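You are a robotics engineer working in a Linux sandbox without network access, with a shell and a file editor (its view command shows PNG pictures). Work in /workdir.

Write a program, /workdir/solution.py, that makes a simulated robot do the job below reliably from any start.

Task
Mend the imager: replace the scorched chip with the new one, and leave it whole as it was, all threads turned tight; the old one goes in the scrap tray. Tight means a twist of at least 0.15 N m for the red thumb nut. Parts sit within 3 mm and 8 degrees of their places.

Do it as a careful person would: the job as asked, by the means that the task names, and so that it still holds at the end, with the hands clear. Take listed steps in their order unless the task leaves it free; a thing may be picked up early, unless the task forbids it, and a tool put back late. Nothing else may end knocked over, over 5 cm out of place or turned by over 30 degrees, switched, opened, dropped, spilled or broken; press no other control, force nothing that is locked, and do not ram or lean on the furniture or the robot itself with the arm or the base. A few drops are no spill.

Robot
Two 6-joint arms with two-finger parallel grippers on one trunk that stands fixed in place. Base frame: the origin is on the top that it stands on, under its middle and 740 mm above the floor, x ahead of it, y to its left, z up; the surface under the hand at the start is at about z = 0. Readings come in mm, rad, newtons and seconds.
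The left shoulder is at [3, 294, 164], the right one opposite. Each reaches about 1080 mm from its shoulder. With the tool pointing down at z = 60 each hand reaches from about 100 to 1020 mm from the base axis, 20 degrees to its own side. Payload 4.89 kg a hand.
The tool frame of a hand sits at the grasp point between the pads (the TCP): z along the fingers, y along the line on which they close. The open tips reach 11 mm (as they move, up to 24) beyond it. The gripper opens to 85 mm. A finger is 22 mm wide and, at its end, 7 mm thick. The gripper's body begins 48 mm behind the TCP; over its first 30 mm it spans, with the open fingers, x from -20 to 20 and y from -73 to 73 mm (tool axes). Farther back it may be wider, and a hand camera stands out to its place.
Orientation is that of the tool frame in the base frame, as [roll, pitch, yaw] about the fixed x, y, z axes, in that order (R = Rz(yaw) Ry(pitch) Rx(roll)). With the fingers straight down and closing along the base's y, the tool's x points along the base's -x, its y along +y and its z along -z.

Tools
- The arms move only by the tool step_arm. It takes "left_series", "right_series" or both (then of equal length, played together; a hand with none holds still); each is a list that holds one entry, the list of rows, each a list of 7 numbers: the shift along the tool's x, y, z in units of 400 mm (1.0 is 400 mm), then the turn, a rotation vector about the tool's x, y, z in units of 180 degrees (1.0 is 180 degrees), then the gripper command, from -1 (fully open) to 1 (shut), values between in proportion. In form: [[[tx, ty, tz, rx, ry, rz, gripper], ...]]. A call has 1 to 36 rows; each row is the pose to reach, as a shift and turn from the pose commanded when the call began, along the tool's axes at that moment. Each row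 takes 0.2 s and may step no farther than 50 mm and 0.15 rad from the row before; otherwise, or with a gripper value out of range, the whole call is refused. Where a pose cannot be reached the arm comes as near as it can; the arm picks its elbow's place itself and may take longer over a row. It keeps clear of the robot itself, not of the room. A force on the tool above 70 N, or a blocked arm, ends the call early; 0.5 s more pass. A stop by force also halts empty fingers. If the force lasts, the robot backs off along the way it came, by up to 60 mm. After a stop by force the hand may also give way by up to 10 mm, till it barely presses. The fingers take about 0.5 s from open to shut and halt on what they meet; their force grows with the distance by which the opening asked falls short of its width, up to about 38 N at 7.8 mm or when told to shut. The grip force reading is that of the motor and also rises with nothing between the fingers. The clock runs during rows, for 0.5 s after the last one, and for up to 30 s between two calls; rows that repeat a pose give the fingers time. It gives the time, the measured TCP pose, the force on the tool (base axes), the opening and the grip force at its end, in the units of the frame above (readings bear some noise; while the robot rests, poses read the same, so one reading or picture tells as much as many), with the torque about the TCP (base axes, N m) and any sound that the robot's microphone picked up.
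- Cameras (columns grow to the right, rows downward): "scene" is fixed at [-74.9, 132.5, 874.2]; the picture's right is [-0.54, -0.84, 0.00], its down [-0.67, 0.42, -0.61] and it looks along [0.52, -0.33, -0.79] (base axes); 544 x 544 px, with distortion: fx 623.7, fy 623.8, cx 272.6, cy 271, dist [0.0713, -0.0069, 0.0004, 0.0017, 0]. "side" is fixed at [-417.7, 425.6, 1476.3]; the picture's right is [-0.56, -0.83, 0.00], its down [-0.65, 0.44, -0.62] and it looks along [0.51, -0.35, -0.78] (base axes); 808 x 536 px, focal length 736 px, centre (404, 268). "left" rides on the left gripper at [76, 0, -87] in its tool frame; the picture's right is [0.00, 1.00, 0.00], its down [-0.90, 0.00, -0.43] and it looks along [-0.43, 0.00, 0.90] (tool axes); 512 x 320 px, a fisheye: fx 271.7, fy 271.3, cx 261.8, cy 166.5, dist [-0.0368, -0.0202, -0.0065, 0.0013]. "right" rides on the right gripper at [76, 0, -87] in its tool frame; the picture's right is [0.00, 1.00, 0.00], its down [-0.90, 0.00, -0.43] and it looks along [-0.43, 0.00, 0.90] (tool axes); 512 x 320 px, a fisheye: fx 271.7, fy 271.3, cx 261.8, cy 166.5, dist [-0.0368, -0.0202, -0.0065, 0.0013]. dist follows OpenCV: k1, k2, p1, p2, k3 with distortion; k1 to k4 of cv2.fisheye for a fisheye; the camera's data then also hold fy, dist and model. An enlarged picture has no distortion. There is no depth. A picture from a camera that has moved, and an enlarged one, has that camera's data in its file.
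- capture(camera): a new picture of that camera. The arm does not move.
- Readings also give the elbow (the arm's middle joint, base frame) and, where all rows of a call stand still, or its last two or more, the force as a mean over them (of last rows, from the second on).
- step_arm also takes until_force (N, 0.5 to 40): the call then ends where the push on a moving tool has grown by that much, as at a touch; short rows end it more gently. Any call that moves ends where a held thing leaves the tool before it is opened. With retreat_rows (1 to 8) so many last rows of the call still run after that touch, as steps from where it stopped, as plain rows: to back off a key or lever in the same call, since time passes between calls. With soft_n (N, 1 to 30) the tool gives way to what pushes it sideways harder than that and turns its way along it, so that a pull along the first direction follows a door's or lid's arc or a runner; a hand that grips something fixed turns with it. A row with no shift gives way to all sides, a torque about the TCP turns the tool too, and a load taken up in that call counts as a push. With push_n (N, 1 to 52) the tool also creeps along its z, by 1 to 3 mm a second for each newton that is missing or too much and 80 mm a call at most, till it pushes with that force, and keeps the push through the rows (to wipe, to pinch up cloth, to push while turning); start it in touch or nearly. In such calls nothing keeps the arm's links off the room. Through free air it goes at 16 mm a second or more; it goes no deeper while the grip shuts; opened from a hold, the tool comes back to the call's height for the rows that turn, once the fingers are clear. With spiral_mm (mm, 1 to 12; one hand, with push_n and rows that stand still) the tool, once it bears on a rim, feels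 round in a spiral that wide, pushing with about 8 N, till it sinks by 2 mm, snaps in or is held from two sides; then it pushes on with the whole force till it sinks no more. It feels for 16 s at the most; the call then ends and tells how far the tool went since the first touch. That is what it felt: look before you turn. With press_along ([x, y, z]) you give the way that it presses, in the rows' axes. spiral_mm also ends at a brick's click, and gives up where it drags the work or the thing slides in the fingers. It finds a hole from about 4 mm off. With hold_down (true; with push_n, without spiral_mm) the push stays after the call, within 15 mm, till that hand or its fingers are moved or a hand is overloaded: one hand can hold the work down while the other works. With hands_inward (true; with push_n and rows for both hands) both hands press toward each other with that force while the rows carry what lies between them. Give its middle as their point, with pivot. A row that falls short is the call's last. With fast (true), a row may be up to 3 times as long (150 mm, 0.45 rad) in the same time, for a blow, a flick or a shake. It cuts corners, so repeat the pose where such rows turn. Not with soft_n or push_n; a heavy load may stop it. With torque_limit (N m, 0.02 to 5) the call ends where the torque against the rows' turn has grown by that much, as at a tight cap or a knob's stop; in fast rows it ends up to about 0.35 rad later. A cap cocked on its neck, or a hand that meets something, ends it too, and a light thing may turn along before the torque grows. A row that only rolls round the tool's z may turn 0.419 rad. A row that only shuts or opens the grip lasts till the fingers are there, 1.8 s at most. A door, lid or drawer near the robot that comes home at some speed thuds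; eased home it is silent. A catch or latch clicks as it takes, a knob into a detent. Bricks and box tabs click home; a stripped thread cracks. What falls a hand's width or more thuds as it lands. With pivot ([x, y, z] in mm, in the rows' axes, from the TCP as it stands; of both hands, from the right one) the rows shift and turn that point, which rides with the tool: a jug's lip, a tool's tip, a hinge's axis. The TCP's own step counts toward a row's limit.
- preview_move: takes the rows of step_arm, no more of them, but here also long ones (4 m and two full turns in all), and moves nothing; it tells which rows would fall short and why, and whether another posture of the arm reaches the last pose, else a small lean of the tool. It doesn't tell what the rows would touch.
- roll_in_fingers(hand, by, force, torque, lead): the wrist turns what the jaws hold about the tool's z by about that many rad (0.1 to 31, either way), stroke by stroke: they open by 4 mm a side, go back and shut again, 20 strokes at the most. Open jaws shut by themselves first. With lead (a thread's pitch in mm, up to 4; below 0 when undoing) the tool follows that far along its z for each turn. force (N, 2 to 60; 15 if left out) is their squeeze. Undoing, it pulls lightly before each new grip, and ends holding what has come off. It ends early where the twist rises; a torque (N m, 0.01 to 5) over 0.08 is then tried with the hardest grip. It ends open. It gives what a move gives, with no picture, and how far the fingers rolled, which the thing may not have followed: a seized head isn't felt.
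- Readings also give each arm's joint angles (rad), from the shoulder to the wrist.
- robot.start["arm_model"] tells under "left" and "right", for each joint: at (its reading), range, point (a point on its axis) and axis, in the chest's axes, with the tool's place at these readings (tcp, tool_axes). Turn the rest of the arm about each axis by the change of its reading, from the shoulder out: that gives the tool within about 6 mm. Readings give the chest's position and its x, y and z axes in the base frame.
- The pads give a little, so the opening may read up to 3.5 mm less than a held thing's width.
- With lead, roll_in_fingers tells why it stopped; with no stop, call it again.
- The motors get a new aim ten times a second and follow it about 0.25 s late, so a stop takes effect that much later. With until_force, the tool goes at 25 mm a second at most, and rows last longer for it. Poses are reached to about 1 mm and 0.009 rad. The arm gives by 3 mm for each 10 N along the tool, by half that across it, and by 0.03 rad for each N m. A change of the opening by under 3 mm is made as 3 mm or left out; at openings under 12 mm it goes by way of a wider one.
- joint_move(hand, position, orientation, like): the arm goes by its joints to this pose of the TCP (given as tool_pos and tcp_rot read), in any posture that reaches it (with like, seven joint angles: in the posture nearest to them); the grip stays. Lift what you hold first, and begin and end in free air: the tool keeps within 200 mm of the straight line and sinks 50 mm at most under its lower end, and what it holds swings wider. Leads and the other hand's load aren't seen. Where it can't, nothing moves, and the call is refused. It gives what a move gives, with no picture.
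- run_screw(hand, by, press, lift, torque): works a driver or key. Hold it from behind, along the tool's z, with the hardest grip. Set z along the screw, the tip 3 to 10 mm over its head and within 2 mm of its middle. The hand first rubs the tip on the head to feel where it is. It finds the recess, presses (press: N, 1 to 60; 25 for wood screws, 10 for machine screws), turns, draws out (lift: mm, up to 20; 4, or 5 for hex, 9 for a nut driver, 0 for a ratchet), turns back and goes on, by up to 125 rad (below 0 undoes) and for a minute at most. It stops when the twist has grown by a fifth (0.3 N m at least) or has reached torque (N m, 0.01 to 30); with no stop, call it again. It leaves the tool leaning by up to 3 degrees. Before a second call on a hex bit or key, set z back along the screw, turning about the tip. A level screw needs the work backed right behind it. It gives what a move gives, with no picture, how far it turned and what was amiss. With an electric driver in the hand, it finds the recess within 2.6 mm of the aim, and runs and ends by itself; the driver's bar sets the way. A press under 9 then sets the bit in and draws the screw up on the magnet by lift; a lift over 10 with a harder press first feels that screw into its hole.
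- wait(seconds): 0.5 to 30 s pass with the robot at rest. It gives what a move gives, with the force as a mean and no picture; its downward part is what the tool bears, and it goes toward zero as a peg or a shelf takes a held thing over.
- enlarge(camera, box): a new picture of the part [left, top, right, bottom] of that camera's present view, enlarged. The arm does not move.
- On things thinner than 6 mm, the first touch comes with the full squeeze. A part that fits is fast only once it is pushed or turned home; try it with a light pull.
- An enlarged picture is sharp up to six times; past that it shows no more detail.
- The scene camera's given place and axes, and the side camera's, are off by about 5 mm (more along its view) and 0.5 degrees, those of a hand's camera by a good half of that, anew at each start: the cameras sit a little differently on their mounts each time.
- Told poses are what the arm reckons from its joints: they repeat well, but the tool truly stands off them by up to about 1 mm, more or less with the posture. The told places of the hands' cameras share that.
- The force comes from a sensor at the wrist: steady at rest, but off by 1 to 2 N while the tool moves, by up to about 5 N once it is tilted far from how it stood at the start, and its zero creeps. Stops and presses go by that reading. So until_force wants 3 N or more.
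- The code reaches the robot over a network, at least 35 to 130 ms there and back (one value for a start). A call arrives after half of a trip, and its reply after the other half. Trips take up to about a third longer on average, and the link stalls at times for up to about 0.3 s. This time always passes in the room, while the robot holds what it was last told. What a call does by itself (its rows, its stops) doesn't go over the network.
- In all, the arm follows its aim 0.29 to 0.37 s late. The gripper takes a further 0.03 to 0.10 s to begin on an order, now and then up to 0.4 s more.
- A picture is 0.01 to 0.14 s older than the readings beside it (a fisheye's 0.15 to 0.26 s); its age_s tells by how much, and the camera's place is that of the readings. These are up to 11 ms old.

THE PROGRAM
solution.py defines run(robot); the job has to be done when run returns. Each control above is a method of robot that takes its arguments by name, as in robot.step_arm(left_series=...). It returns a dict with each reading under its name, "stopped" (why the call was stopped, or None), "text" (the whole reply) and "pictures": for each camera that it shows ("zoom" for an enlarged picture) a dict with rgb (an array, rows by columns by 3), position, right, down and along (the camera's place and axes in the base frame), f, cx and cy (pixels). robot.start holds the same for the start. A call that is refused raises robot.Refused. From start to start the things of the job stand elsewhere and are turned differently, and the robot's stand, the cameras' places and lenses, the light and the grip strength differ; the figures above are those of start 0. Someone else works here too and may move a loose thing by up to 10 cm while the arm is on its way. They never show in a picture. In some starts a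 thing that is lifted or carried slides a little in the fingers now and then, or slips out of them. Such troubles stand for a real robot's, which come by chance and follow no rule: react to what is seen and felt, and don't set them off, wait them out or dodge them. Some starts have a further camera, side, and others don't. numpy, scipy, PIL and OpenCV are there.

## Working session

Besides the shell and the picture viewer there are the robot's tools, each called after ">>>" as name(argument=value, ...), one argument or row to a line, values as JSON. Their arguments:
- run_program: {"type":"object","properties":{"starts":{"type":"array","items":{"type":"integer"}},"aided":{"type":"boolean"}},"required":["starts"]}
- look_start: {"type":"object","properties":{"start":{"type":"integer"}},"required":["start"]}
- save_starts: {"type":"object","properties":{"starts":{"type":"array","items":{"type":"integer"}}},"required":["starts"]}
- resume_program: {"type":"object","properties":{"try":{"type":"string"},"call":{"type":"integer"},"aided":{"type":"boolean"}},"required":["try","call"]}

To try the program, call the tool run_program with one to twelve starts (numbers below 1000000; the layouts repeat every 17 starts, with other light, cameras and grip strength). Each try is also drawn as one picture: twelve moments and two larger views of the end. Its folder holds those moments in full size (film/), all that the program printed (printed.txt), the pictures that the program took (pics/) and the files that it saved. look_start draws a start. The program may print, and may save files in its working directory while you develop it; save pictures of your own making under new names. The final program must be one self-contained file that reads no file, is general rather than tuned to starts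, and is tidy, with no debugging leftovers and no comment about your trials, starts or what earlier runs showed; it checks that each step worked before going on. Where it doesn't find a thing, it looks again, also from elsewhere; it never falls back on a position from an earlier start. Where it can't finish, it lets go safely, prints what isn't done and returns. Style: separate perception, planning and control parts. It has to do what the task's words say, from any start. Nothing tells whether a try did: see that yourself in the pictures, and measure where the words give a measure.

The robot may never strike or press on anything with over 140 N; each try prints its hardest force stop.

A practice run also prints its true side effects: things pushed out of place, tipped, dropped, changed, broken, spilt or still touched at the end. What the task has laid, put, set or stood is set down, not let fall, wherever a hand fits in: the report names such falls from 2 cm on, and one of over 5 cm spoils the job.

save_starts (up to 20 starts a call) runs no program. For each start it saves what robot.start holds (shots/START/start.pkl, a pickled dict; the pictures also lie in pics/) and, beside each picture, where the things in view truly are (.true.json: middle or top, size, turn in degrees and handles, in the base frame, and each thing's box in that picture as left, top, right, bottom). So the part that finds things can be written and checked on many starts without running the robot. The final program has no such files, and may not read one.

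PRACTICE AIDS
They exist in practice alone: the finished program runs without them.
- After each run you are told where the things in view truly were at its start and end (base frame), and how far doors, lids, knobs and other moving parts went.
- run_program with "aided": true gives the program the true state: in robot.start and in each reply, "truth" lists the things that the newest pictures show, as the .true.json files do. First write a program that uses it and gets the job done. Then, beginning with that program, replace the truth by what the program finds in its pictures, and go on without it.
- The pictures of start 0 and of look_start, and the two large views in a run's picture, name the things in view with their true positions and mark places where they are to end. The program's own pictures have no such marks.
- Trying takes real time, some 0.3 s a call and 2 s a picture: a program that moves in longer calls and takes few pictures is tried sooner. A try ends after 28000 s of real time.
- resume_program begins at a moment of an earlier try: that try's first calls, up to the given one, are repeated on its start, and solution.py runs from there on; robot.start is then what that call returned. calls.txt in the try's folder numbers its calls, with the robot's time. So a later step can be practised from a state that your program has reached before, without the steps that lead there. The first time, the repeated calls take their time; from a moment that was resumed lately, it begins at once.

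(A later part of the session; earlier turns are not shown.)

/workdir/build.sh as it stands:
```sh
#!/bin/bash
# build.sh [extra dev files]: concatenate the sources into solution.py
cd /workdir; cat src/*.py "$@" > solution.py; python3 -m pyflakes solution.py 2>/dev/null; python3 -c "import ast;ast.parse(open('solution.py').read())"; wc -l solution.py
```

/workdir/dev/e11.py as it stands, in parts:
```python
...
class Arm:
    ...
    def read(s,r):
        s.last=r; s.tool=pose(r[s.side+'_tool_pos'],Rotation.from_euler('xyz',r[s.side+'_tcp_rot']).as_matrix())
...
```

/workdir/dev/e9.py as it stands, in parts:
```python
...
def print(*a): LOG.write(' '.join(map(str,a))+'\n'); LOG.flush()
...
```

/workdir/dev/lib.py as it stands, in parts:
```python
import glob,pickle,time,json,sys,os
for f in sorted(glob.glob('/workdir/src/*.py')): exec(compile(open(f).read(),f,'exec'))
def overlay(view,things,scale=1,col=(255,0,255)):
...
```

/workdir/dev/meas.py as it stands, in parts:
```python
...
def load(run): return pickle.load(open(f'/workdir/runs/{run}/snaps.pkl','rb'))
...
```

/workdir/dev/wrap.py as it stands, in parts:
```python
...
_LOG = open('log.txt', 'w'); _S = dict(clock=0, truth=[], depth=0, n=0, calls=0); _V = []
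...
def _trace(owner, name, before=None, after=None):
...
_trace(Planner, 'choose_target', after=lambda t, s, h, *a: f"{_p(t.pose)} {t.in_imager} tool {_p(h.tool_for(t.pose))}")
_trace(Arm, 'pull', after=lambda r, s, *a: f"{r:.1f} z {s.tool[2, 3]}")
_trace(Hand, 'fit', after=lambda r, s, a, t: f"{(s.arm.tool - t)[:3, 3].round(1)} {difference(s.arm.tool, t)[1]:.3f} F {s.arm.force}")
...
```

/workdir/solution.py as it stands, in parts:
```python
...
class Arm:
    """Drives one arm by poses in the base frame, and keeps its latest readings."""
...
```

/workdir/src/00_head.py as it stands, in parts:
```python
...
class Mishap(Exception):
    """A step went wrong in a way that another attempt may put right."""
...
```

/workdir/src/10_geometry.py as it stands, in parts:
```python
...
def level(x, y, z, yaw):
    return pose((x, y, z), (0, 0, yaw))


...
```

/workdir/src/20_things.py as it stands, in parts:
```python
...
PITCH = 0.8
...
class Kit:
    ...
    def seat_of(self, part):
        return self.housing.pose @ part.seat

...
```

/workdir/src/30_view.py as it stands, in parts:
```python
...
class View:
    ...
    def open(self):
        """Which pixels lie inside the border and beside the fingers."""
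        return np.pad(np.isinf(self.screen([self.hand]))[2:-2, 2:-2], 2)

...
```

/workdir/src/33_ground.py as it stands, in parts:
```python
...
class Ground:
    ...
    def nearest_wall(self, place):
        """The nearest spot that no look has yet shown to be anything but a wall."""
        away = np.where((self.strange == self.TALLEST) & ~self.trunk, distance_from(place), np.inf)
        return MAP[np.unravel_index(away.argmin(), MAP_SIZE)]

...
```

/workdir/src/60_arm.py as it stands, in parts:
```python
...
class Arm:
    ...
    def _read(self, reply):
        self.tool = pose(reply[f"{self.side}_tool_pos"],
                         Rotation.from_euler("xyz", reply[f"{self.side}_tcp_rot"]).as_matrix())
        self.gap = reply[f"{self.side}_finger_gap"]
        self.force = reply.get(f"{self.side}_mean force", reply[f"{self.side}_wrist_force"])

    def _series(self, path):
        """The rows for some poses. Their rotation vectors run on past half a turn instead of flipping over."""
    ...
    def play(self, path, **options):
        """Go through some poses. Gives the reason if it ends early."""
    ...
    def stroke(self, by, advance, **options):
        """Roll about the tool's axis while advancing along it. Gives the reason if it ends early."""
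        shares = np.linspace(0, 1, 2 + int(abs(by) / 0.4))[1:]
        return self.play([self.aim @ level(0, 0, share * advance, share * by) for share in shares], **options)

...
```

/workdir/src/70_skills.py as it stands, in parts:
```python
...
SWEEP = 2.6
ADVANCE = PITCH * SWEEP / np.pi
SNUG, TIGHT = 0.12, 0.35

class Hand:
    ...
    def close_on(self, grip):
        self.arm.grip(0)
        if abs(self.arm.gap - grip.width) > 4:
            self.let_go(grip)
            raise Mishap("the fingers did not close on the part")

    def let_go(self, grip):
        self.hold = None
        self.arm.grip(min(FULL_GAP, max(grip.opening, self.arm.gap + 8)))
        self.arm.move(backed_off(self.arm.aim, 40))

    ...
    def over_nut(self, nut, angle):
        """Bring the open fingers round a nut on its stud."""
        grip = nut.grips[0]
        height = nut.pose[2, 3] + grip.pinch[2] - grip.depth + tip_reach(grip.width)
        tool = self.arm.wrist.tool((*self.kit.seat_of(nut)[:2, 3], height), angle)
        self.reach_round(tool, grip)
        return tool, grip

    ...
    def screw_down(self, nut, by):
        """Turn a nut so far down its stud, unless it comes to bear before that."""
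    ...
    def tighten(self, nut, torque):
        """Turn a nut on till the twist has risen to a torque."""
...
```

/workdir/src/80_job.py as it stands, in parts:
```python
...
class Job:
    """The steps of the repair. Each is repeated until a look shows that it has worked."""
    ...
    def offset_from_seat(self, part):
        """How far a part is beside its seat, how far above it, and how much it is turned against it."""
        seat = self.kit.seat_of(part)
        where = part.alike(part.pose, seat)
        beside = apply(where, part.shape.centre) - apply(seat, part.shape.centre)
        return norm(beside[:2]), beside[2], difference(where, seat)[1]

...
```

```bash
cd /workdir; grep -v "preview no" runs/021_start13/log.txt | grep -B4 -A12 "left the tool" | cut -c1-175 | sed 's/stopped in row [0-9]* (right hand): //' | head -60; grep -v "preview no" runs/021_start17/log.txt | grep -B3 -A8 "close_on !!" | cut -c1-175
```

```text
 428.7 choose_grasp -> (0, 0, 7) turn 3.1 tool [242.0 -182.7 92.5 yaw 135 tilt 0.0v] q7 1.2 
 441.5  find_in_hand -> w28 m 0.91 d [ 0.4  0.1 -0.6] [ 0.004 -0.001  0.004] err [-0.1 -0.3  0.3] T yaw -45.0 tilt 0 
 445.3 choose_target -> [546.0 -200.0 0.0 yaw -45 tilt 0.0] False tool [546.2 -200.5 21.9 yaw 135 tilt 0.3v] 
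 450.6  find_in_hand -> w29 m 0.93 d [ 0.1 -0.1  8.9] [-0.009 -0.035 -0.003] err [0.2 0.2 0.4] T yaw -45.0 tilt 2 
 455.3  # 217 STOP the held thing left the tool; the comma [546.8, -200.4, 47.0] gap 0.0 F [-0.3, -0.3, -0.1] 
 455.3  put !! the part slipped out of the fingers
 465.2  search -> driver board w[30, 31] [541.4 -199.0 0.1 yaw -45 tilt 0.3] 0.93 
 465.2 examine -> driver board w31 [541.5 -199.0 0.0 yaw -45 tilt 0.0] m 0.93 err [ 0.5 -0.  -0.5] T yaw -45.0 tilt 0 
 465.2 == 6 take off the contact frame call 225
 478.6 examine -> contact frame w33 [242.5 -182.5 61.6 yaw -45 tilt 0.4] m 0.93 err [ 0.5 -0.5 -0.4] T yaw -45.0 tilt 0 
 478.6 choose_grasp -> (0, 0, 5) turn 3.1 tool [242.0 -182.7 86.9 yaw 135 tilt 0.0v] q7 1.2 
 486.7  find_in_hand -> w34 m 0.94 d [0.1 0.1 0.5] [ 0.001 -0.005  0.002] err [ 0.5 -0.6 -0.1] T yaw -45.0 tilt 0 
 491.2 choose_target -> [434.0 -464.0 0.0 yaw -45 tilt 0.0] False tool [434.1 -464.2 25.4 yaw 135 tilt 0.3v] 
 494.3  # 239 STOP the held thing left the tool; the comma [355.9, -272.0, 104.7] gap 0.0 F [-0.5, -0.4, 0.0] thud
 494.3  put !! the part slipped out of the fingers
 504.4  search -> contact frame w[35, 36] [336.6 -250.5 4.9 yaw 139 tilt 6.2] 0.97 
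 504.4 examine -> contact frame w36 [336.6 -250.5 4.9 yaw 139 tilt 6.2] m 0.97 err [-0.1  0.2 -0.1] T yaw -41.0 tilt 6 
 513.9  search -> contact frame w[37, 38] [336.6 -250.4 4.5 yaw -41 tilt 6.3] 0.97 
 513.9 examine -> contact frame w38 [336.6 -250.4 4.6 yaw 139 tilt 6.0] m 0.97 err [-0.1  0.3 -0.4] T yaw -41.0 tilt 6 
 513.9 choose_grasp -> (0, 0, 5) turn 3.1 tool [340.7 -254.3 34.5 yaw 139 tilt 34.7v] q7 0.5 
 521.5   # 256 STOP the force on the tool changed by as muc [347.0, -258.6, 47.5] gap 52.4 F [1.4, 3.1, 5.1] 
 523.0   reach_round !! the fingers met something on their way down
 523.0  pick !! the fingers met something on their way down
 531.9  search -> contact frame w[39, 40] [336.6 -250.6 4.8 yaw 139 tilt 6.1] 0.89 
 531.9 examine -> contact frame w40 [336.6 -250.6 4.8 yaw 139 tilt 6.1] m 0.89 err [-0.1  0.1 -0.3] T yaw -41.0 tilt 6 
 531.9 choose_grasp -> (0, 0, 5) turn 0.0 tool [340.7 -254.5 34.7 yaw -41 tilt 34.7v] q7 -2.7 
 690.9 == 11 fit the backing plate call 347
 700.3 examine -> backing plate w63 [151.9 17.7 -0.0 yaw -90 tilt 0.0] m 0.75 err [-0.1 -0.3 -0. ] T yaw -90.0 tilt 0 
 700.3 choose_grasp -> (0, 0, 5) turn 0.0 tool [151.9 17.7 26.2 yaw -90 tilt 0.0v] q7 -0.5 
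 713.9   close_on !! the fingers did not close on the part
 713.9  pick !! the fingers did not close on the part
 721.1  search -> backing plate w[64, 65] [104.0 39.3 0.2 yaw -91 tilt 3.1] 0.73 
 721.1 examine -> backing plate w65 [103.8 39.4 0.0 yaw -91 tilt 0.0] m 0.71 err [0.8 0.4 0. ] T yaw -91.0 tilt 0 
 731.2 examine -> backing plate w67 [103.5 39.4 -0.0 yaw -91 tilt 0.0] m 0.79 err [ 0.5  0.4 -0. ] T yaw -91.0 tilt 0 
 731.2 choose_grasp -> (-44, 0, 5) turn 0.0 tool [104.3 83.4 27.5 yaw -91 tilt 0.0v] q7 -0.3 
 740.1  find_in_hand -> w68 m 0.69 d [0.3 0.3 0.7] [ 0.    -0.008  0.004] err [ 0.4  0.3 -0.8] T yaw -91.0 tilt 0 
 744.1 choose_target -> [152.0 18.0 0.0 yaw -90 tilt 0.0] False tool [152.3 62.5 28.2 yaw -90 tilt 0.5v] 
 746.5  find_in_hand -> w69 m 0.81 d [-0.1 -0.   0.3] [-0.     0.007  0.002] err [ 0.4 -0.2 -0.7] T yaw -90.0 tilt 0 
```

```bash
cd /workdir; for d in runs/021_start{3,8,9,11,13,16,17}; do echo $d; grep -E "roll|gauge|screw_down|== 1[345]" $d/log.txt | cut -c1-210 | sed 's/\[\(.\)the right wrist rolled the fingers by//' | tail -9; done | head -80
```

```text
runs/021_start3
1076.6 gauge -> thumb nut [215.5 -156.3 86.3 yaw -135 tilt 0.1] err [-0.5 -0.3  0.3] T yaw -162.0 tilt 0 
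1076.6 == 15 turn the thumb nuts tight call 554
1122.0  roll ['fingers rolled: 7.261', 'stopped: the twist at the wrist rose to the torque asked for'] [-0.04, 0.09, 0.03]
1161.4  roll ['fingers rolled: 5.323', 'stopped: the twist at the wrist rose to the torque asked for'] [0.07, 0.14, 0.04]
1185.8  roll ['fingers rolled: 0.768', 'stopped: the twist at the wrist rose to the torque asked for'] [0.05, 0.09, 0.03]
1220.2  roll ['fingers rolled: 2.635', 'stopped: the twist at the wrist rose to the torque asked for'] [0.07, 0.12, 0.03]
1238.8 gauge -> cooler [241.3 -182.2 80.2 yaw -45 tilt 0.4] err [-0.6 -0.3  0.2] T yaw -45.0 tilt 0 
1251.5 gauge -> thumb nut [267.7 -208.7 85.5 yaw -45 tilt 0.2] err [-0.2  0.3  0.5] T yaw 93.0 tilt 0 
1264.4 gauge -> thumb nut [215.6 -156.1 85.5 yaw -46 tilt 0.5] err [-0.4 -0.3  0.5] T yaw 119.0 tilt 0 
runs/021_start8
1108.6 gauge -> thumb nut [180.0 -121.3 86.0 yaw -135 tilt 0.2] err [ 0.  -0.2 -0. ] T yaw 161.0 tilt 0 
1108.6 == 15 turn the thumb nuts tight call 560
1153.0  roll ['fingers rolled: 7.313', 'stopped: the twist at the wrist rose to the torque asked for'] [-0.02, -0.05, 0.0]
1201.6  roll ['fingers rolled: 5.009', 'stopped: the twist at the wrist rose to the torque asked for'] [0.02, -0.02, 0.01]
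1224.8  roll ['fingers rolled: 0.349', 'stopped: the twist at the wrist rose to the torque asked for'] [-0.06, 0.01, 0.03]
1248.6  roll ['fingers rolled: 1.082', 'stopped: the twist at the wrist rose to the torque asked for'] [-0.04, -0.04, -0.01]
1263.8 gauge -> cooler [206.4 -147.7 80.0 yaw -45 tilt 0.2] err [-0.5 -0.7  0. ] T yaw -45.0 tilt 0 
1276.2 gauge -> thumb nut [232.4 -173.6 85.2 yaw -45 tilt 0.3] err [-0.6 -0.6  0.2] T yaw 70.0 tilt 0 
1289.2 gauge -> thumb nut [180.7 -120.9 85.2 yaw -45 tilt 1.1] err [ 0.4 -0.1  0.2] T yaw 123.0 tilt 0 
runs/021_start9
1134.6 gauge -> thumb nut [215.5 -156.3 86.4 yaw -136 tilt 0.1] err [-0.5 -0.3  0.4] T yaw -163.0 tilt 0 
1134.6 == 15 turn the thumb nuts tight call 590
1156.0  roll ['fingers rolled: 1.065', 'stopped: the twist at the wrist rose to the torque asked for'] [-0.15, -0.07, 0.02]
1196.3  roll ['fingers rolled: 5.393', 'stopped: the twist at the wrist rose to the torque asked for'] [-0.14, -0.03, 0.0]
1219.8  roll ['fingers rolled: 0.89', 'stopped: the twist at the wrist rose to the torque asked for'] [-0.11, -0.04, 0.02]
1253.6  roll ['fingers rolled: 2.635', 'stopped: the twist at the wrist rose to the torque asked for'] [-0.11, -0.02, 0.0]
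1271.5 gauge -> cooler [241.9 -181.8 80.3 yaw -45 tilt 0.7] err [-0.2  0.1  0.3] T yaw -45.0 tilt 0 
1283.8 gauge -> thumb nut [267.8 -208.8 85.6 yaw -45 tilt 0.1] err [-0.2  0.2  0.6] T yaw 93.0 tilt 0 
1296.2 gauge -> thumb nut [215.6 -155.9 85.8 yaw -45 tilt 0.6] err [-0.3 -0.1  0.8] T yaw 121.0 tilt 0 
runs/021_start11
1091.6 gauge -> thumb nut [216.2 -156.2 86.2 yaw -135 tilt 0.1] err [ 0.2 -0.3  0.2] T yaw 174.0 tilt 0 
1091.6 == 15 turn the thumb nuts tight call 538
1135.6  roll ['fingers rolled: 7.051', 'stopped: the twist at the wrist rose to the torque asked for'] [-0.04, 0.04, 0.0]
1174.4  roll ['fingers rolled: 4.887', 'stopped: the twist at the wrist rose to the torque asked for'] [-0.07, 0.05, -0.02]
1195.8  roll ['fingers rolled: 0.349', 'stopped: the twist at the wrist rose to the torque asked for'] [-0.09, 0.0, 0.01]
1221.7  roll ['fingers rolled: 2.007', 'stopped: the twist at the wrist rose to the torque asked for'] [-0.01, 0.08, -0.01]
1237.0 gauge -> cooler [242.9 -182.5 79.8 yaw -46 tilt 0.2] err [ 1.  -0.5 -0.2] T yaw -45.0 tilt 0 
1249.7 gauge -> thumb nut [268.5 -208.7 85.3 yaw -45 tilt 0.0] err [0.5 0.3 0.3] T yaw 101.0 tilt 0 
1262.7 gauge -> thumb nut [216.4 -156.3 85.5 yaw -45 tilt 0.1] err [ 0.4 -0.3  0.5] T yaw 115.0 tilt 0 
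runs/021_start13
1222.8 gauge -> thumb nut [215.9 -156.6 86.2 yaw -135 tilt 0.1] err [-0.1 -0.6  0.2] T yaw 176.0 tilt 0 
1222.8 == 15 turn the thumb nuts tight call 634
1267.3  roll ['fingers rolled: 7.313', 'stopped: the twist at the wrist rose to the torque asked for'] [0.11, -0.09, 0.01]
1304.4  roll ['fingers rolled: 4.451', 'stopped: the twist at the wrist rose to the torque asked for'] [0.19, -0.07, 0.0]
1325.7  roll ['fingers rolled: 0.349', 'stopped: the twist at the wrist rose to the torque asked for'] [0.11, -0.09, 0.01]
1369.7  roll ['fingers rolled: 5.794', 'stopped: the twist at the wrist rose to the torque asked for'] [0.18, -0.11, 0.01]
1388.1 gauge -> cooler [242.6 -182.5 79.6 yaw -45 tilt 0.2] err [ 0.6 -0.5 -0.4] T yaw -45.0 tilt 0 
1400.7 gauge -> thumb nut [268.2 -208.9 85.2 yaw -45 tilt 0.2] err [0.2 0.1 0.2] T yaw -26.0 tilt 0 
1413.7 gauge -> thumb nut [216.0 -156.5 85.2 yaw -45 tilt 0.1] err [-0.1 -0.5  0.2] T yaw 127.0 tilt 0 
runs/021_start16
1107.3 gauge -> thumb nut [215.8 -156.6 85.5 yaw -135 tilt 0.2] err [-0.2 -0.5 -0.5] T yaw -25.0 tilt 0 
1107.3 == 15 turn the thumb nuts tight call 564
1152.6  roll ['fingers rolled: 7.261', 'stopped: the twist at the wrist rose to the torque asked for'] [-0.18, -0.03, 0.0]
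1179.6  roll ['fingers rolled: 1.85', 'stopped: the twist at the wrist rose to the torque asked for'] [-0.14, 0.01, 0.0]
1201.0  roll ['fingers rolled: 0.0', 'stopped: the twist at the wrist rose to the torque asked for'] [-0.17, 0.02, 0.0]
1223.4  roll ['fingers rolled: 0.785', 'stopped: the twist at the wrist rose to the torque asked for'] [-0.12, 0.03, 0.01]
1241.5 gauge -> cooler [241.8 -182.4 79.7 yaw -45 tilt 0.4] err [-0.2 -0.5 -0.3] T yaw -45.0 tilt 0 
1254.0 gauge -> thumb nut [268.0 -208.8 85.0 yaw -45 tilt 0.2] err [0.  0.1 0. ] T yaw 83.0 tilt 0 
1266.8 gauge -> thumb nut [216.0 -156.5 85.1 yaw -45 tilt 0.4] err [-0.1 -0.5  0.1] T yaw 159.0 tilt 0 
runs/021_start17
1149.5 gauge -> thumb nut [342.4 -63.2 86.2 yaw -150 tilt 0.1] err [ 0.4 -0.2  0.2] T yaw 153.0 tilt 0 
1149.5 == 15 turn the thumb nuts tight call 592
1181.0  roll ['fingers rolled: 2.653', 'stopped: the twist at the wrist rose to the torque asked for'] [0.09, -0.03, 0.0]
1219.1  roll ['fingers rolled: 5.358', 'stopped: the twist at the wrist rose to the torque asked for'] [0.09, 0.0, 0.01]
1257.3  roll ['fingers rolled: 4.835', 'stopped: the twist at the wrist rose to the torque asked for'] [0.13, -0.01, 0.0]
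1322.1  roll ['fingers rolled: 6.528', 'stopped: the twist at the wrist rose to the torque asked for'] [0.13, 0.01, 0.01]
1340.5 gauge -> cooler [343.0 -100.4 80.2 yaw -90 tilt 0.1] err [-0.  -0.4  0.2] T yaw -90.0 tilt 0 
1353.6 gauge -> thumb nut [342.3 -137.5 85.4 yaw -90 tilt 0.4] err [ 0.3 -0.4  0.4] T yaw 56.0 tilt 0 
1366.7 gauge -> thumb nut [342.6 -63.3 85.6 yaw -90 tilt 0.4] err [ 0.5 -0.3  0.6] T yaw 92.0 tilt 0 
```

```bash
cd /workdir; cat dev/exp1.py | head -30; tail -3 runs/021_start16/calls.txt; cat > dev/exp2.py <<'E'
def _run(robot):
    job = Job(robot); a = job.arm
    d = _pk.load(open('/workdir/runs/021_start16/state15.pkl', 'rb'))
    for t, p in zip(job.kit.all, d['poses']): t.pose = p
    job.scout.mount = d['mount']; a.opening = a.gap
    for nut in job.kit.nuts[::-1]:
        nut.pose = job.kit.seat_of(nut)
        tool, grip = job.hand.over_nut(nut, -0.5); job.hand.close_on(grip)
        base = a.aim
        def rd(t):
            r = robot._r.step_arm(**a._series([t] * 3)); a._read(r); a.aim = t
            T = min([x for x in r['truth'] if 'nut' in x['name']] or [dict(centre=(0,0,0),yaw=None)], key=lambda x: norm(np.array(x['centre']) - nut.centre))
            return f"{r['right_torque'][2]:.2f}/{T['yaw']}"
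        print('gap', a.gap, [f"{np.degrees(k * 0.05):.0f}:" + rd(base @ level(0, 0, 0, k * 0.05)) for k in range(22)])
        job.hand.let_go(grip)
E
./build.sh dev/wrap.py dev/exp2.py
```

```text
def _exp(robot):
    job = Job(robot); kit = job.kit; H = job.hand
    d = _pk.load(open('/workdir/runs/015_start1/views.pkl', 'rb'))[77]
    for t, p in zip(kit.all, d['poses']): t.pose = p
    job.scout.mount = d['mount']
    def state(tag):
        vs = list(job.scout.circle(apply(kit.housing.pose, 90 * UP), 100, CLOSE, 3))
        out = []
        for t in (kit.cooler, *kit.nuts):
            s = refine(vs, t, t.pose, ANY_WAY, kit.placed(t)); t.pose = s.pose
            rel = inv(kit.seat_of(t)) @ t.alike(s.pose, kit.seat_of(t))
            out.append(f"z {rel[2,3]:.2f} tilt {np.degrees(turn_of(rel)[:2]).round(1)} m{s.merit:.2f}")
        print(tag, out, [(t['centre'][2], t['tilt']) for t in _S['truth'] if 'nut' in t['name'] or 'cooler' in t['name']])
    def turn(nut, strokes, limit=0.1):
        tool, grip = H.over_nut(nut, -SWEEP); done = 0
        for k in strokes:
            H.close_on(grip); a0 = job.arm.wrist.angle(job.arm.tool)
            stop = job.arm.stroke(2 * SWEEP * k, ADVANCE * k, torque_limit=limit)
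            done += job.arm.wrist.angle(job.arm.tool) - a0
            if stop: print('stop'); break
            tool = raised(tool, -ADVANCE * k); H.wind_back(grip, tool)
        H.let_go(grip); nut.pose = raised(nut.pose, -done * PITCH / 2 / np.pi); return round(done, 2)
    A, B = kit.nuts
    state('start')
    state(('B', turn(B, [1, 1, 1])))
    state(('B', turn(B, [1, 1])))
    state(('A', turn(A, [1] * 6)))
    for k in range(5):
        state(('A', turn(A, [0.3])))
610 1266.8 s step_arm
611 1267.1 s enlarge
612 1268.8 s step_arm
1753 solution.py
```

>>> resume_program(
  try="021_start16",
  call=612,
  aided=true,
)

```text
start 16: the program ran to its end; ended at 1349 s after 54 calls; force stops 0; side effects: none; picture: runs/023_start16/film.png
truly, at the start (base frame, mm): new chip middle [436.0, -447.0, 5.0], turned 3.0 degrees; contact frame middle [242.0, -182.0, 66.0], turned -45.0 degrees; chip driver board middle [242.0, -182.0, 76.0], turned -45.0 degrees; backing plate middle [242.0, -182.0, 76.0], turned -45.0 degrees; finned chip cooler middle [242.0, -182.0, 90.0], turned -45.0 degrees; red thumb nut middle [216.0, -156.0, 101.0], turned -45.0 degrees; red thumb nut middle [268.0, -209.0, 101.0], turned -45.0 degrees; scorched chip middle [242.0, -182.0, 57.0], turned -45.0 degrees; scrap tray top [449.0, -308.0, 4.0], turned -45.0 degrees; imager leaflet middle [329.0, 14.0, 133.0], turned -57.0 degrees; chip carrier middle [346.0, -382.0, 6.0], turned -45.0 degrees; scrap tray middle [449.0, -308.0, 13.0], turned -45.0 degrees
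truly, at the end (base frame, mm): new chip middle [242.0, -183.0, 57.0], turned -45.0 degrees; contact frame middle [242.0, -183.0, 66.0], turned -46.0 degrees; chip driver board middle [242.0, -182.0, 77.0], turned -45.0 degrees; backing plate middle [242.0, -182.0, 76.0], turned -45.0 degrees; finned chip cooler middle [242.0, -182.0, 90.0], turned -45.0 degrees; red thumb nut middle [216.0, -156.0, 101.0], turned 130.0 degrees; red thumb nut middle [268.0, -209.0, 101.0], turned 80.0 degrees; scorched chip middle [450.0, -308.0, 9.0], turned -15.0 degrees; scrap tray top [449.0, -308.0, 4.0], turned -45.0 degrees; chip carrier middle [346.0, -382.0, 6.0], turned -45.0 degrees; imager leaflet middle [350.0, 26.0, 133.0], turned -51.0 degrees; scrap tray middle [449.0, -308.0, 13.0], turned -45.0 degrees
gap 22.9 ['0:-0.06/160.0', '3:0.07/160.0', '6:0.01/160.0', '9:-0.01/160.0', '11:-0.18/160.0', '14:0.14/160.0', '17:0.20/159.0', '20:0.24/156.0', '23:0.28/154.0', '26:0.29/151.0', '29:0.17/148.0', '32:0.18/146.0', '34:0.28/143.0', '37:0.33/140.0', '40:0.22/138.0', '43:0.41/135.0', '46:0.37/133.0', '49:0.42/131.0', '52:0.39/131.0', '54:0.22/130.0', '57:0.13/130.0', '60:0.16/130.0']
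gap 22.6 ['0:0.19/83.0', '3:0.12/83.0', '6:0.19/83.0', '9:0.05/82.0', '11:0.02/82.0', '14:0.11/82.0', '17:0.12/82.0', '20:0.02/82.0', '23:0.02/82.0', '26:-0.11/82.0', '29:-0.20/82.0', '32:0.09/82.0', '34:0.29/82.0', '37:0.47/82.0', '40:0.23/81.0', '43:0.32/81.0', '46:0.29/81.0', '49:0.17/80.0', '52:0.26/80.0', '54:0.17/80.0', '57:0.06/80.0', '60:0.10/80.0']
```

```bash
cd /workdir; python3 - <<'E'
s=open('dev/exp2.py').read()
s=s[:s.index("        print('gap'")]+'''        print('gap', a.gap, [f"{np.degrees(k * 0.1):.0f}:" + rd(base @ level(0, 0, 0, k * 0.1)) for k in range(30)])
        r = robot._r.step_arm(**a._series([a.aim] * 5)); print(r['text'][:900], [k for k in r])
        print([robot._r.wait(seconds=0.5)['right_torque'][2] for _ in range(8)])
        job.hand.let_go(grip)
        break
'''
open('dev/exp2.py','w').write(s)
E
./build.sh dev/wrap.py dev/exp2.py
```

```text
1756 solution.py
```

>>> resume_program(
  try="021_start16",
  call=612,
  aided=true,
)

```text
start 16: the program ran to its end; ended at 1331 s after 44 calls; force stops 0; side effects: none; picture: runs/024_start16/film.png
truly, at the start (base frame, mm): new chip middle [436.0, -447.0, 5.0], turned 3.0 degrees; contact frame middle [242.0, -182.0, 66.0], turned -45.0 degrees; chip driver board middle [242.0, -182.0, 76.0], turned -45.0 degrees; backing plate middle [242.0, -182.0, 76.0], turned -45.0 degrees; finned chip cooler middle [242.0, -182.0, 90.0], turned -45.0 degrees; red thumb nut middle [216.0, -156.0, 101.0], turned -45.0 degrees; red thumb nut middle [268.0, -209.0, 101.0], turned -45.0 degrees; scorched chip middle [242.0, -182.0, 57.0], turned -45.0 degrees; scrap tray top [449.0, -308.0, 4.0], turned -45.0 degrees; imager leaflet middle [329.0, 14.0, 133.0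], turned -57.0 degrees; chip carrier middle [346.0, -382.0, 6.0], turned -45.0 degrees; scrap tray middle [449.0, -308.0, 13.0], turned -45.0 degrees
truly, at the end (base frame, mm): new chip middle [242.0, -183.0, 57.0], turned -45.0 degrees; contact frame middle [242.0, -183.0, 66.0], turned -46.0 degrees; chip driver board middle [242.0, -182.0, 77.0], turned -45.0 degrees; backing plate middle [242.0, -182.0, 76.0], turned -45.0 degrees; finned chip cooler middle [242.0, -182.0, 90.0], turned -45.0 degrees; red thumb nut middle [216.0, -156.0, 101.0], turned 125.0 degrees; red thumb nut middle [268.0, -209.0, 101.0], turned 83.0 degrees; scorched chip middle [450.0, -308.0, 9.0], turned -15.0 degrees; scrap tray top [449.0, -308.0, 4.0], turned -45.0 degrees; imager leaflet middle [350.0, 26.0, 133.0], turned -51.0 degrees; chip carrier middle [346.0, -382.0, 6.0], turned -45.0 degrees; scrap tray middle [449.0, -308.0, 13.0], turned -45.0 degrees
gap 22.9 ['0:-0.06/160.0', '6:0.01/160.0', '11:-0.17/160.0', '17:0.24/159.0', '23:0.12/154.0', '29:0.24/148.0', '34:0.20/143.0', '40:0.34/138.0', '46:0.22/133.0', '52:0.36/129.0', '57:0.29/128.0', '63:0.22/128.0', '69:0.09/128.0', '74:0.04/128.0', '80:0.03/128.0', '86:-0.01/128.0', '92:0.18/128.0', '97:0.29/127.0', '103:0.27/127.0', '109:0.20/127.0', '115:0.19/126.0', '120:0.11/126.0', '126:0.04/126.0', '132:-0.05/126.0', '138:0.13/126.0', '143:0.34/126.0', '149:0.19/126.0', '155:0.15/125.0', '160:0.14/125.0', '166:-0.06/125.0']
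clock: 1319.2
left_tool_pos: [385.2, 166.8, 400.2]
left_tcp_rot: [-3.138, -0.002, -2.861]
left_wrist_force: [0.5, -0.8, 0.5]
left_mean force: [0.34, -0.76, 0.61]
left_torque: [0.11, 0.05, -0.01]
left_finger_gap: 85.1
left_finger_force: 0.0
left_joint angles: [0.328, -0.232, 0.0, 1.637, 1.407, 1.567, 0.609]
left_elbow: [-35.0, 444.9, 577.8]
right_tool_pos: [215.8, -156.5, 130.1]
right_tcp_rot: [-3.14, -0.003, 1.327]
right_wrist_force: [-0.7, 1.2, 0.5]
right_mean force: [-0.05, 1.35, 0.71]
right_torque: [-0.17, -0.02, 0.07]
right_finger_gap: 22.9
right_finger_force: 32.6
right_joint angles: [0.581, -0.422, 0.0, 2.47, 2.049, 1.567, 2.395]
right_elbow: [-89.6, -510.0, 552.0]
right joints allow a turn about the tool's z of: [0.524, -5.411]
chest position: [0.0, 0.1, 164.0]
chest axes: [[1.0, 0.0, 0.0], [0.0, 1.0, 0.0], [0.0, 0.0, 1.0]] ['stopped', 'text', 'clock', 'left_tool_pos', 'left_tcp_rot', 'left_wrist_force', 'left_mean force', 'left_torque', 'left_finger_gap', 'left_finger_force', 'left_joint angles', 'left_elbow', 'right_tool_pos', 'right_tcp_rot', 'right_wrist_force', 'right_mean force', 'right_torque', 'right_finger_gap', 'right_finger_force', 'right_joint angles', 'right_elbow', "right joints allow a turn about the tool's z of", 'chest position', 'chest axes', 'truth', 'pictures']
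[0.06, 0.07, 0.11, 0.06, 0.06, 0.01, -0.01, 0.09]
```

```bash
cd /workdir; grep -h "STOP" runs/021_start{3,8,9,11,13,16,17}/log.txt runs/017*/log.txt | sed 's/stopped in row [0-9]* (right hand): //' | awk '{$1=$2=$3="";print}' | cut -c1-42 | sed 's/\[.*//' | sort | uniq -c; grep -A12 "== 14" runs/021_start17/log.txt | cut -c1-150; grep -n "def tighten" -A12 src/70_skills.py src/60_arm.py | head -40; grep -n "def fasten" -A10 src/80_job.py
```

```text
      7    STOP 
     12    STOP it sank and bears again, or is hel
      1    STOP stopped in row 15 (left hand): the
     17    STOP the force on the tool changed by a
      4    STOP the held thing left the tool; the 
1006.1 == 14 screw on the thumb nut call 519
1009.9 examine -> thumb nut w95 [239.6 -35.8 -0.0 yaw -120 tilt 0.0] m 0.81 err [ 0.6  0.2 -0. ] T yaw 21.0 tilt 0 
1009.9 choose_grasp -> (0, 0, 27) turn 0.0 tool [239.6 -35.8 45.6 yaw -120 tilt 0.0v] q7 -0.2 
1020.4  find_in_hand -> w96 m 0.57 d [-0.6  0.1  0.6] [0.    0.001 0.   ] err [ 0.5 -0.2 -0.3] T yaw 21.0 tilt 0 
1024.3 choose_target -> [342.3 -63.2 90.0 yaw -150 tilt 0.0] True tool [341.9 -63.5 136.1 yaw -150 tilt 0.1v] 
1029.4  find_in_hand -> w97 m 0.60 d [-0.2 -0.   0.7] [ 0.001  0.004 -0.   ] err [ 0.4  0.6 -0.5] T yaw -9.0 tilt 0 
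1033.8  fit -> [ 0.4 -0.   0.7] 0.007 F [0.17, -0.44, 0.1] 
1039.3 examine -> thumb nut w98 [342.3 -63.0 89.8 yaw -150 tilt 0.1] m 0.80 err [ 0.2 -0.  -0.2] T yaw -8.0 tilt 0 
1055.3 gauge -> thumb nut [342.3 -63.1 89.8 yaw -150 tilt 0.1] err [ 0.3 -0.1 -0.2] T yaw -8.0 tilt 0 
1137.0 examine -> thumb nut w102 [342.5 -63.1 86.3 yaw -150 tilt 0.2] m 0.80 err [ 0.4 -0.2  0.3] T yaw 153.0 tilt 0 
1149.5 gauge -> thumb nut [342.4 -63.2 86.2 yaw -150 tilt 0.1] err [ 0.4 -0.2  0.2] T yaw 153.0 tilt 0 
1149.5 == 15 turn the thumb nuts tight call 592
1181.0  roll ['fingers rolled: 2.653', 'stopped: the twist at the wrist rose to the torque asked for'] [0.09, -0.03, 0.0]
src/70_skills.py:301:    def tighten(self, nut, torque):
src/70_skills.py-302-        """Turn a nut on till the twist has risen to a torque."""
src/70_skills.py-303-        _, grip = self.over_nut(nut, 0)
src/70_skills.py-304-        reached = any(self.arm.tighten(torque) for _ in range(3))
src/70_skills.py-305-        self.let_go(grip)
src/70_skills.py-306-        if not reached:
src/70_skills.py-307-            raise Mishap("the nut turns without coming tight")
src/70_skills.py-308-        nut.pose = self.kit.seat_of(nut)
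src/70_skills.py-309-
src/70_skills.py-310-
--
src/60_arm.py:93:    def tighten(self, torque):
src/60_arm.py-94-        """Turn what is between the fingers clockwise. Gives whether the twist rose to the torque."""
src/60_arm.py-95-        reply = self.robot.roll_in_fingers(hand=self.side, by=8, lead=PITCH, torque=torque)
src/60_arm.py-96-        self._read(reply)
src/60_arm.py-97-        self.aim, self.opening = self.tool, self.gap
src/60_arm.py-98-        return "rose to the torque" in reply["text"]
src/60_arm.py-99-
src/60_arm.py-100-    def fold_away(self):
src/60_arm.py-101-        """Raise the hand, draw it in till the upper arm stands upright, and only then swing it aside."""
src/60_arm.py-102-        self.rise_to(400)
src/60_arm.py-103-        base = np.append(self.wrist.base, 0)
src/60_arm.py-104-        across = self.wrist.across(self.aim[:3, 3])
src/60_arm.py-105-        ahead = np.cross(across, UP)
127:    def fasten(self):
128-        """Tighten the nuts in turn, since one alone would tip the stack, and see that all sits as it should."""
129-        for torque, nut in itertools.product((SNUG, TIGHT), self.kit.nuts):
130-            self.hand.tighten(nut, torque)
131-        for part in (self.kit.cooler, *self.kit.nuts):
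132-            self.scout.gauge(part)
133-            if not self.in_place(part) or self.offset_from_seat(part)[1] > 1.3:
134-                raise Mishap(f"the {part.name} does not sit down")
135-
136-    def withdraw(self):
137-        """Set down what is still held, and lift the hand clear."""
```

```bash
cd /workdir; cat > dev/ed.py <<'E'
def sub(f, old, new):
    s=open(f).read(); assert s.count(old)==1,(f,old,s.count(old)); open(f,'w').write(s.replace(old,new))
def between(f,a,b,new):
    s=open(f).read(); i=s.index(a); j=s.index(b,i) if b else len(s); open(f,'w').write(s[:i]+new+s[j:])
H,GE,T,V,G,F,P,A,S,J=['/workdir/src/'+n+'.py' for n in '00_head 10_geometry 20_things 30_view 33_ground 35_fit 50_planning 60_arm 70_skills 80_job'.split()]
E
python3 - <<'E'
exec(open('/workdir/dev/ed.py').read())
between(A,'    def tighten(self','    def fold_away','''    def twist_after(self, by):
        """Roll on a little and pause. Gives the twist, in N m, that then holds the hand back."""
        self.play([self.aim @ level(0, 0, PITCH * by / (2 * np.pi), by)] * 3)
        return self.twist

''')
sub(A,'''reply[f"{self.side}_wrist_force"])
''','''reply[f"{self.side}_wrist_force"])
        self.twist = -np.dot(reply[f"{self.side}_torque"], self.tool[:3, 2])
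''')
between(S,'    def tighten(self',None,'''    def tighten(self, nut):
        """Turn a nut with the hardest grip till it takes more than the twist asked for, and then a little more.

        Single readings jitter, so the three highest count. In the end the fingers slip round the nut's head.
        """
        _, grip = self.over_nut(nut, -SWEEP)
        idle, twists = self.arm.twist, [0, 0, 0]
        self.close_on(grip)
        while len(twists) < 34 and np.mean(twists[-3:]) < TIGHT:
            twists = sorted([*twists, self.arm.twist_after(0.13) - idle])
        self.arm.stroke(1.0, 0)
        self.let_go(grip)
        nut.pose = self.kit.seat_of(nut)
        if np.mean(twists[-3:]) < TIGHT:
            raise Mishap("the nut turns without coming tight")


''')
sub(S,'SNUG, TIGHT = 0.12, 0.35','SNUG, TIGHT = 0.12, 0.22  # N m')
sub(J,'''        for torque, nut in itertools.product((SNUG, TIGHT), self.kit.nuts):
            self.hand.tighten(nut, torque)
''','''        for nut in self.kit.nuts:
            self.hand.screw_down(nut, max(self.offset_from_seat(nut)[1], 0) + 0.6)
        for nut in self.kit.nuts:
            self.hand.tighten(nut)
''')
s=open('dev/wrap.py').read()
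s=s.replace("_trace(Arm, 'pull'","""_tw = Arm.twist_after
def _tw2(s, by):
    r = _tw(s, by); _LOG.write(f'{r:.2f} '); return r
Arm.twist_after = _tw2
_trace(Scout, 'look_past', after=lambda r, s, p: f"w{len(_V)-1} wall {norm((s.ground.nearest_wall(p) - p)[:2]):.0f}")
_trace(Arm, 'pull'""")
open('dev/wrap.py','w').write(s)
E
tail -c 300 src/70_skills.py; ./build.sh dev/wrap.py
```

```text
wists[-3:]) < TIGHT:
            twists = sorted([*twists, self.arm.twist_after(0.13) - idle])
        self.arm.stroke(1.0, 0)
        self.let_go(grip)
        nut.pose = self.kit.seat_of(nut)
        if np.mean(twists[-3:]) < TIGHT:
            raise Mishap("the nut turns without coming tight")


1751 solution.py
```

>>> run_program(
  starts=[16,6,4,7,12,18,11],
  aided=true,
)

```text
start 16: the program ran to its end; ended at 1164 s after 661 calls; force stops 0; side effects: none; picture: runs/025_start16/film.png
truly, at the start (base frame, mm): new chip middle [436.0, -447.0, 5.0], turned 3.0 degrees; contact frame middle [242.0, -182.0, 66.0], turned -45.0 degrees; chip driver board middle [242.0, -182.0, 76.0], turned -45.0 degrees; backing plate middle [242.0, -182.0, 76.0], turned -45.0 degrees; finned chip cooler middle [242.0, -182.0, 90.0], turned -45.0 degrees; red thumb nut middle [216.0, -156.0, 101.0], turned -45.0 degrees; red thumb nut middle [268.0, -209.0, 101.0], turned -45.0 degrees; scorched chip middle [242.0, -182.0, 57.0], turned -45.0 degrees; scrap tray top [449.0, -308.0, 4.0], turned -45.0 degrees; imager leaflet middle [329.0, 14.0, 133.0], turned -57.0 degrees; chip carrier middle [346.0, -382.0, 6.0], turned -45.0 degrees; scrap tray middle [449.0, -308.0, 13.0], turned -45.0 degrees
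truly, at the end (base frame, mm): new chip middle [242.0, -182.0, 57.0], turned -45.0 degrees; contact frame middle [242.0, -183.0, 66.0], turned -45.0 degrees; chip driver board middle [242.0, -183.0, 77.0], turned -45.0 degrees; backing plate middle [242.0, -182.0, 76.0], turned -45.0 degrees; finned chip cooler middle [242.0, -182.0, 90.0], turned -45.0 degrees; red thumb nut middle [216.0, -156.0, 101.0], turned 123.0 degrees; red thumb nut middle [268.0, -209.0, 101.0], turned 87.0 degrees; scorched chip middle [450.0, -308.0, 9.0], turned -15.0 degrees; scrap tray top [449.0, -308.0, 4.0], turned -45.0 degrees; imager leaflet middle [329.0, 14.0, 133.0], turned -57.0 degrees; chip carrier middle [346.0, -382.0, 6.0], turned -45.0 degrees; scrap tray middle [449.0, -308.0, 13.0], turned -45.0 degrees
backing plate: the fingers did not close on the part; trying again
The imager is mended.

start 6: the program ran to its end; ended at 814 s after 481 calls; force stops 1, the hardest at 70 N; side effects: none; picture: runs/025_start6/film.png
truly, at the start (base frame, mm): new chip middle [250.0, -391.0, 11.0], turned 85.0 degrees; chip driver board middle [242.0, -112.0, 76.0], turned -45.0 degrees; backing plate middle [242.0, -112.0, 76.0], turned -45.0 degrees; finned chip cooler middle [242.0, -112.0, 90.0], turned -45.0 degrees; red thumb nut middle [216.0, -86.0, 101.0], turned -45.0 degrees; red thumb nut middle [268.0, -138.0, 101.0], turned -45.0 degrees; scorched chip middle [242.0, -112.0, 57.0], turned -45.0 degrees; scrap tray top [449.0, -237.0, 4.0], turned -45.0 degrees; imager leaflet middle [478.0, 73.0, 133.0], turned -52.0 degrees; scrap tray middle [449.0, -237.0, 13.0], turned -45.0 degrees
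truly, at the end (base frame, mm): new chip middle [241.0, -112.0, 57.0], turned 135.0 degrees; contact frame middle [374.0, -280.0, 4.0], turned -44.0 degrees; chip driver board middle [352.0, -448.0, 7.0], turned -45.0 degrees; backing plate middle [341.0, -315.0, 4.0], turned -45.0 degrees; finned chip cooler middle [200.0, 60.0, 10.0], turned -45.0 degrees; red thumb nut middle [315.0, -230.0, 16.0], turned -10.0 degrees; red thumb nut middle [122.0, -136.0, 16.0], turned 6.0 degrees; scorched chip middle [453.0, -237.0, 9.0], turned 14.0 degrees; scrap tray top [454.0, -237.0, 4.0], turned -46.0 degrees; scrap tray middle [454.0, -237.0, 13.0], turned -46.0 degrees; chip carrier middle [227.0, -350.0, 6.0], turned -47.0 degrees; imager leaflet middle [478.0, 73.0, 133.0], turned -52.0 degrees
contact frame: the part slipped out of the fingers; trying again
contact frame: the part slipped out of the fingers; trying again
contact frame: the fingers did not close on the part; trying again
contact frame: the fingers met something on their way down; trying again
contact frame: the fingers met something on their way down; trying again
contact frame: the fingers met something on their way down; trying again
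contact frame: the fingers met something on their way down; trying again
contact frame: the fingers met something on their way down; trying again
contact frame: the fingers met something on their way down; trying again
contact frame: the fingers met something on their way down; trying again
contact frame: the fingers met something on their way down; trying again
contact frame: the fingers met something on their way down; trying again
contact frame: the fingers met something on their way down; trying again
Stopped: the contact frame could not be brought to its place. Not done: fit the contact frame; fit the driver board; fit the backing plate; fit the cooler; screw on the thumb nut; screw on the thumb nut; turn the thumb nuts tight.

start 4: the program ran to its end; ended at 1108 s after 658 calls; force stops 0; side effects: none; picture: runs/025_start4/film.png
truly, at the start (base frame, mm): new chip middle [179.0, -55.0, 5.0], turned 63.0 degrees; chip driver board middle [342.0, -100.0, 76.0], turned -90.0 degrees; backing plate middle [342.0, -100.0, 76.0], turned -90.0 degrees; finned chip cooler middle [342.0, -100.0, 90.0], turned -90.0 degrees; red thumb nut middle [342.0, -63.0, 101.0], turned -90.0 degrees; red thumb nut middle [342.0, -137.0, 101.0], turned -90.0 degrees; scrap tray top [388.0, -273.0, 4.0], turned -112.0 degrees; imager leaflet middle [616.0, 36.0, 133.0], turned -98.0 degrees; scrap tray middle [388.0, -273.0, 13.0], turned -112.0 degrees; chip carrier middle [275.0, -315.0, 6.0], turned -90.0 degrees
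truly, at the end (base frame, mm): new chip middle [342.0, -100.0, 57.0], turned 90.0 degrees; chip driver board middle [342.0, -100.0, 77.0], turned -90.0 degrees; backing plate middle [342.0, -100.0, 76.0], turned -90.0 degrees; finned chip cooler middle [342.0, -100.0, 90.0], turned -90.0 degrees; red thumb nut middle [342.0, -63.0, 101.0], turned 68.0 degrees; red thumb nut middle [342.0, -137.0, 101.0], turned 13.0 degrees; scorched chip middle [389.0, -273.0, 9.0], turned -172.0 degrees; scrap tray top [388.0, -273.0, 4.0], turned -112.0 degrees; scrap tray middle [388.0, -273.0, 13.0], turned -112.0 degrees; imager leaflet middle [616.0, 36.0, 133.0], turned -98.0 degrees; chip carrier middle [275.0, -315.0, 6.0], turned -90.0 degrees
backing plate: the part slipped out of the fingers; trying again
The imager is mended.

start 7: the program ran to its end; ended at 1214 s after 702 calls; force stops 0; side effects: none; picture: runs/025_start7/film.png
truly, at the start (base frame, mm): new chip middle [254.0, -403.0, 5.0], turned 146.0 degrees; chip driver board middle [242.0, -182.0, 76.0], turned -45.0 degrees; backing plate middle [242.0, -182.0, 76.0], turned -45.0 degrees; finned chip cooler middle [242.0, -182.0, 90.0], turned -45.0 degrees; red thumb nut middle [216.0, -156.0, 101.0], turned -45.0 degrees; red thumb nut middle [268.0, -209.0, 101.0], turned -45.0 degrees; scorched chip middle [242.0, -182.0, 57.0], turned -45.0 degrees; scrap tray top [387.0, -264.0, 4.0], turned -32.0 degrees; imager leaflet middle [377.0, 33.0, 133.0], turned -46.0 degrees; chip carrier middle [346.0, -382.0, 6.0], turned -45.0 degrees; scrap tray middle [387.0, -264.0, 13.0], turned -32.0 degrees
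truly, at the end (base frame, mm): new chip middle [242.0, -182.0, 57.0], turned 135.0 degrees; chip driver board middle [242.0, -182.0, 77.0], turned -45.0 degrees; backing plate middle [242.0, -182.0, 76.0], turned -46.0 degrees; finned chip cooler middle [242.0, -183.0, 90.0], turned -46.0 degrees; red thumb nut middle [216.0, -156.0, 101.0], turned 135.0 degrees; red thumb nut middle [268.0, -209.0, 101.0], turned 83.0 degrees; scorched chip middle [387.0, -264.0, 9.0], turned -2.0 degrees; scrap tray top [387.0, -263.0, 4.0], turned -32.0 degrees; imager leaflet middle [377.0, 33.0, 133.0], turned -46.0 degrees; scrap tray middle [387.0, -263.0, 13.0], turned -32.0 degrees; chip carrier middle [347.0, -382.0, 6.0], turned -45.0 degrees
new chip: the fingers did not close on the part; trying again
backing plate: the part slipped out of the fingers; trying again
The imager is mended.

start 12: the program ran to its end; ended at 1826 s after 984 calls; force stops 0; side effects: none; picture: runs/025_start12/film.png
truly, at the start (base frame, mm): new chip middle [234.0, -338.0, 5.0], turned -101.0 degrees; chip driver board middle [242.0, -182.0, 76.0], turned -45.0 degrees; backing plate middle [242.0, -182.0, 76.0], turned -45.0 degrees; finned chip cooler middle [242.0, -182.0, 90.0], turned -45.0 degrees; red thumb nut middle [216.0, -156.0, 101.0], turned -45.0 degrees; red thumb nut middle [268.0, -209.0, 101.0], turned -45.0 degrees; scrap tray top [449.0, -308.0, 4.0], turned -45.0 degrees; chip carrier middle [346.0, -382.0, 6.0], turned -45.0 degrees; imager leaflet middle [305.0, 86.0, 133.0], turned -46.0 degrees; scrap tray middle [449.0, -308.0, 13.0], turned -45.0 degrees
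truly, at the end (base frame, mm): new chip middle [234.0, -338.0, 5.0], turned -101.0 degrees; contact frame middle [242.0, -183.0, 66.0], turned -45.0 degrees; chip driver board middle [466.0, -480.0, 7.0], turned -45.0 degrees; backing plate middle [339.0, -502.0, 4.0], turned -45.0 degrees; finned chip cooler middle [534.0, -168.0, 10.0], turned -45.0 degrees; red thumb nut middle [320.0, -294.0, 16.0], turned -55.0 degrees; red thumb nut middle [355.0, -252.0, 16.0], turned -7.0 degrees; scorched chip middle [242.0, -182.0, 57.0], turned -45.0 degrees; scrap tray top [449.0, -308.0, 4.0], turned -45.0 degrees; chip carrier middle [346.0, -382.0, 6.0], turned -45.0 degrees; scrap tray middle [449.0, -308.0, 13.0], turned -45.0 degrees; imager leaflet middle [305.0, 86.0, 133.0], turned -46.0 degrees
driver board: the driver board does not lie in the fingers as it should; trying again
Stopped: the driver board was not found. Not done: take off the driver board; take off the contact frame; put the scorched chip in the scrap tray; fit the new chip; fit the contact frame; fit the driver board; fit the backing plate; fit the cooler; screw on the thumb nut; screw on the thumb nut; turn the thumb nuts tight.

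start 18: the program ran to its end; ended at 1132 s after 640 calls; force stops 0; side effects: none; picture: runs/025_start18/film.png
truly, at the start (base frame, mm): new chip middle [344.0, -358.0, 5.0], turned -83.0 degrees; chip driver board middle [171.0, -112.0, 76.0], turned -45.0 degrees; backing plate middle [171.0, -112.0, 76.0], turned -45.0 degrees; finned chip cooler middle [171.0, -112.0, 90.0], turned -45.0 degrees; red thumb nut middle [145.0, -86.0, 101.0], turned -45.0 degrees; red thumb nut middle [197.0, -138.0, 101.0], turned -45.0 degrees; scrap tray top [378.0, -237.0, 4.0], turned -45.0 degrees; imager leaflet middle [363.0, 44.0, 133.0], turned -52.0 degrees; scrap tray middle [378.0, -237.0, 13.0], turned -45.0 degrees; chip carrier middle [276.0, -311.0, 6.0], turned -45.0 degrees
truly, at the end (base frame, mm): new chip middle [171.0, -112.0, 57.0], turned 135.0 degrees; chip driver board middle [171.0, -112.0, 77.0], turned -45.0 degrees; backing plate middle [172.0, -112.0, 76.0], turned -45.0 degrees; finned chip cooler middle [171.0, -111.0, 90.0], turned -45.0 degrees; red thumb nut middle [145.0, -86.0, 101.0], turned 77.0 degrees; red thumb nut middle [197.0, -138.0, 101.0], turned 78.0 degrees; scorched chip middle [378.0, -236.0, 9.0], turned -165.0 degrees; scrap tray top [378.0, -237.0, 4.0], turned -45.0 degrees; imager leaflet middle [363.0, 44.0, 133.0], turned -52.0 degrees; chip carrier middle [276.0, -311.0, 6.0], turned -45.0 degrees; scrap tray middle [378.0, -237.0, 13.0], turned -45.0 degrees
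The imager is mended.

start 11: the program ran to its end; ended at 1103 s after 624 calls; force stops 0; side effects: none; picture: runs/025_start11/film.png
truly, at the start (base frame, mm): new chip middle [411.0, -457.0, 5.0], turned 115.0 degrees; chip driver board middle [242.0, -182.0, 76.0], turned -45.0 degrees; backing plate middle [242.0, -182.0, 76.0], turned -45.0 degrees; finned chip cooler middle [242.0, -182.0, 90.0], turned -45.0 degrees; red thumb nut middle [216.0, -156.0, 101.0], turned -45.0 degrees; red thumb nut middle [268.0, -209.0, 101.0], turned -45.0 degrees; scrap tray top [449.0, -308.0, 4.0], turned -45.0 degrees; imager leaflet middle [302.0, 49.0, 133.0], turned -51.0 degrees; chip carrier middle [346.0, -382.0, 6.0], turned -45.0 degrees; scrap tray middle [449.0, -308.0, 13.0], turned -45.0 degrees
truly, at the end (base frame, mm): new chip middle [242.0, -183.0, 57.0], turned 135.0 degrees; chip driver board middle [242.0, -183.0, 77.0], turned -45.0 degrees; backing plate middle [242.0, -182.0, 76.0], turned -45.0 degrees; finned chip cooler middle [242.0, -182.0, 90.0], turned -45.0 degrees; red thumb nut middle [216.0, -156.0, 101.0], turned 115.0 degrees; red thumb nut middle [268.0, -209.0, 101.0], turned 90.0 degrees; scorched chip middle [448.0, -308.0, 9.0], turned -15.0 degrees; scrap tray top [449.0, -308.0, 4.0], turned -45.0 degrees; imager leaflet middle [302.0, 49.0, 133.0], turned -51.0 degrees; chip carrier middle [346.0, -382.0, 6.0], turned -45.0 degrees; scrap tray middle [449.0, -308.0, 13.0], turned -45.0 degrees
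driver board: the fingers did not close on the part; trying again
The imager is mended.
```

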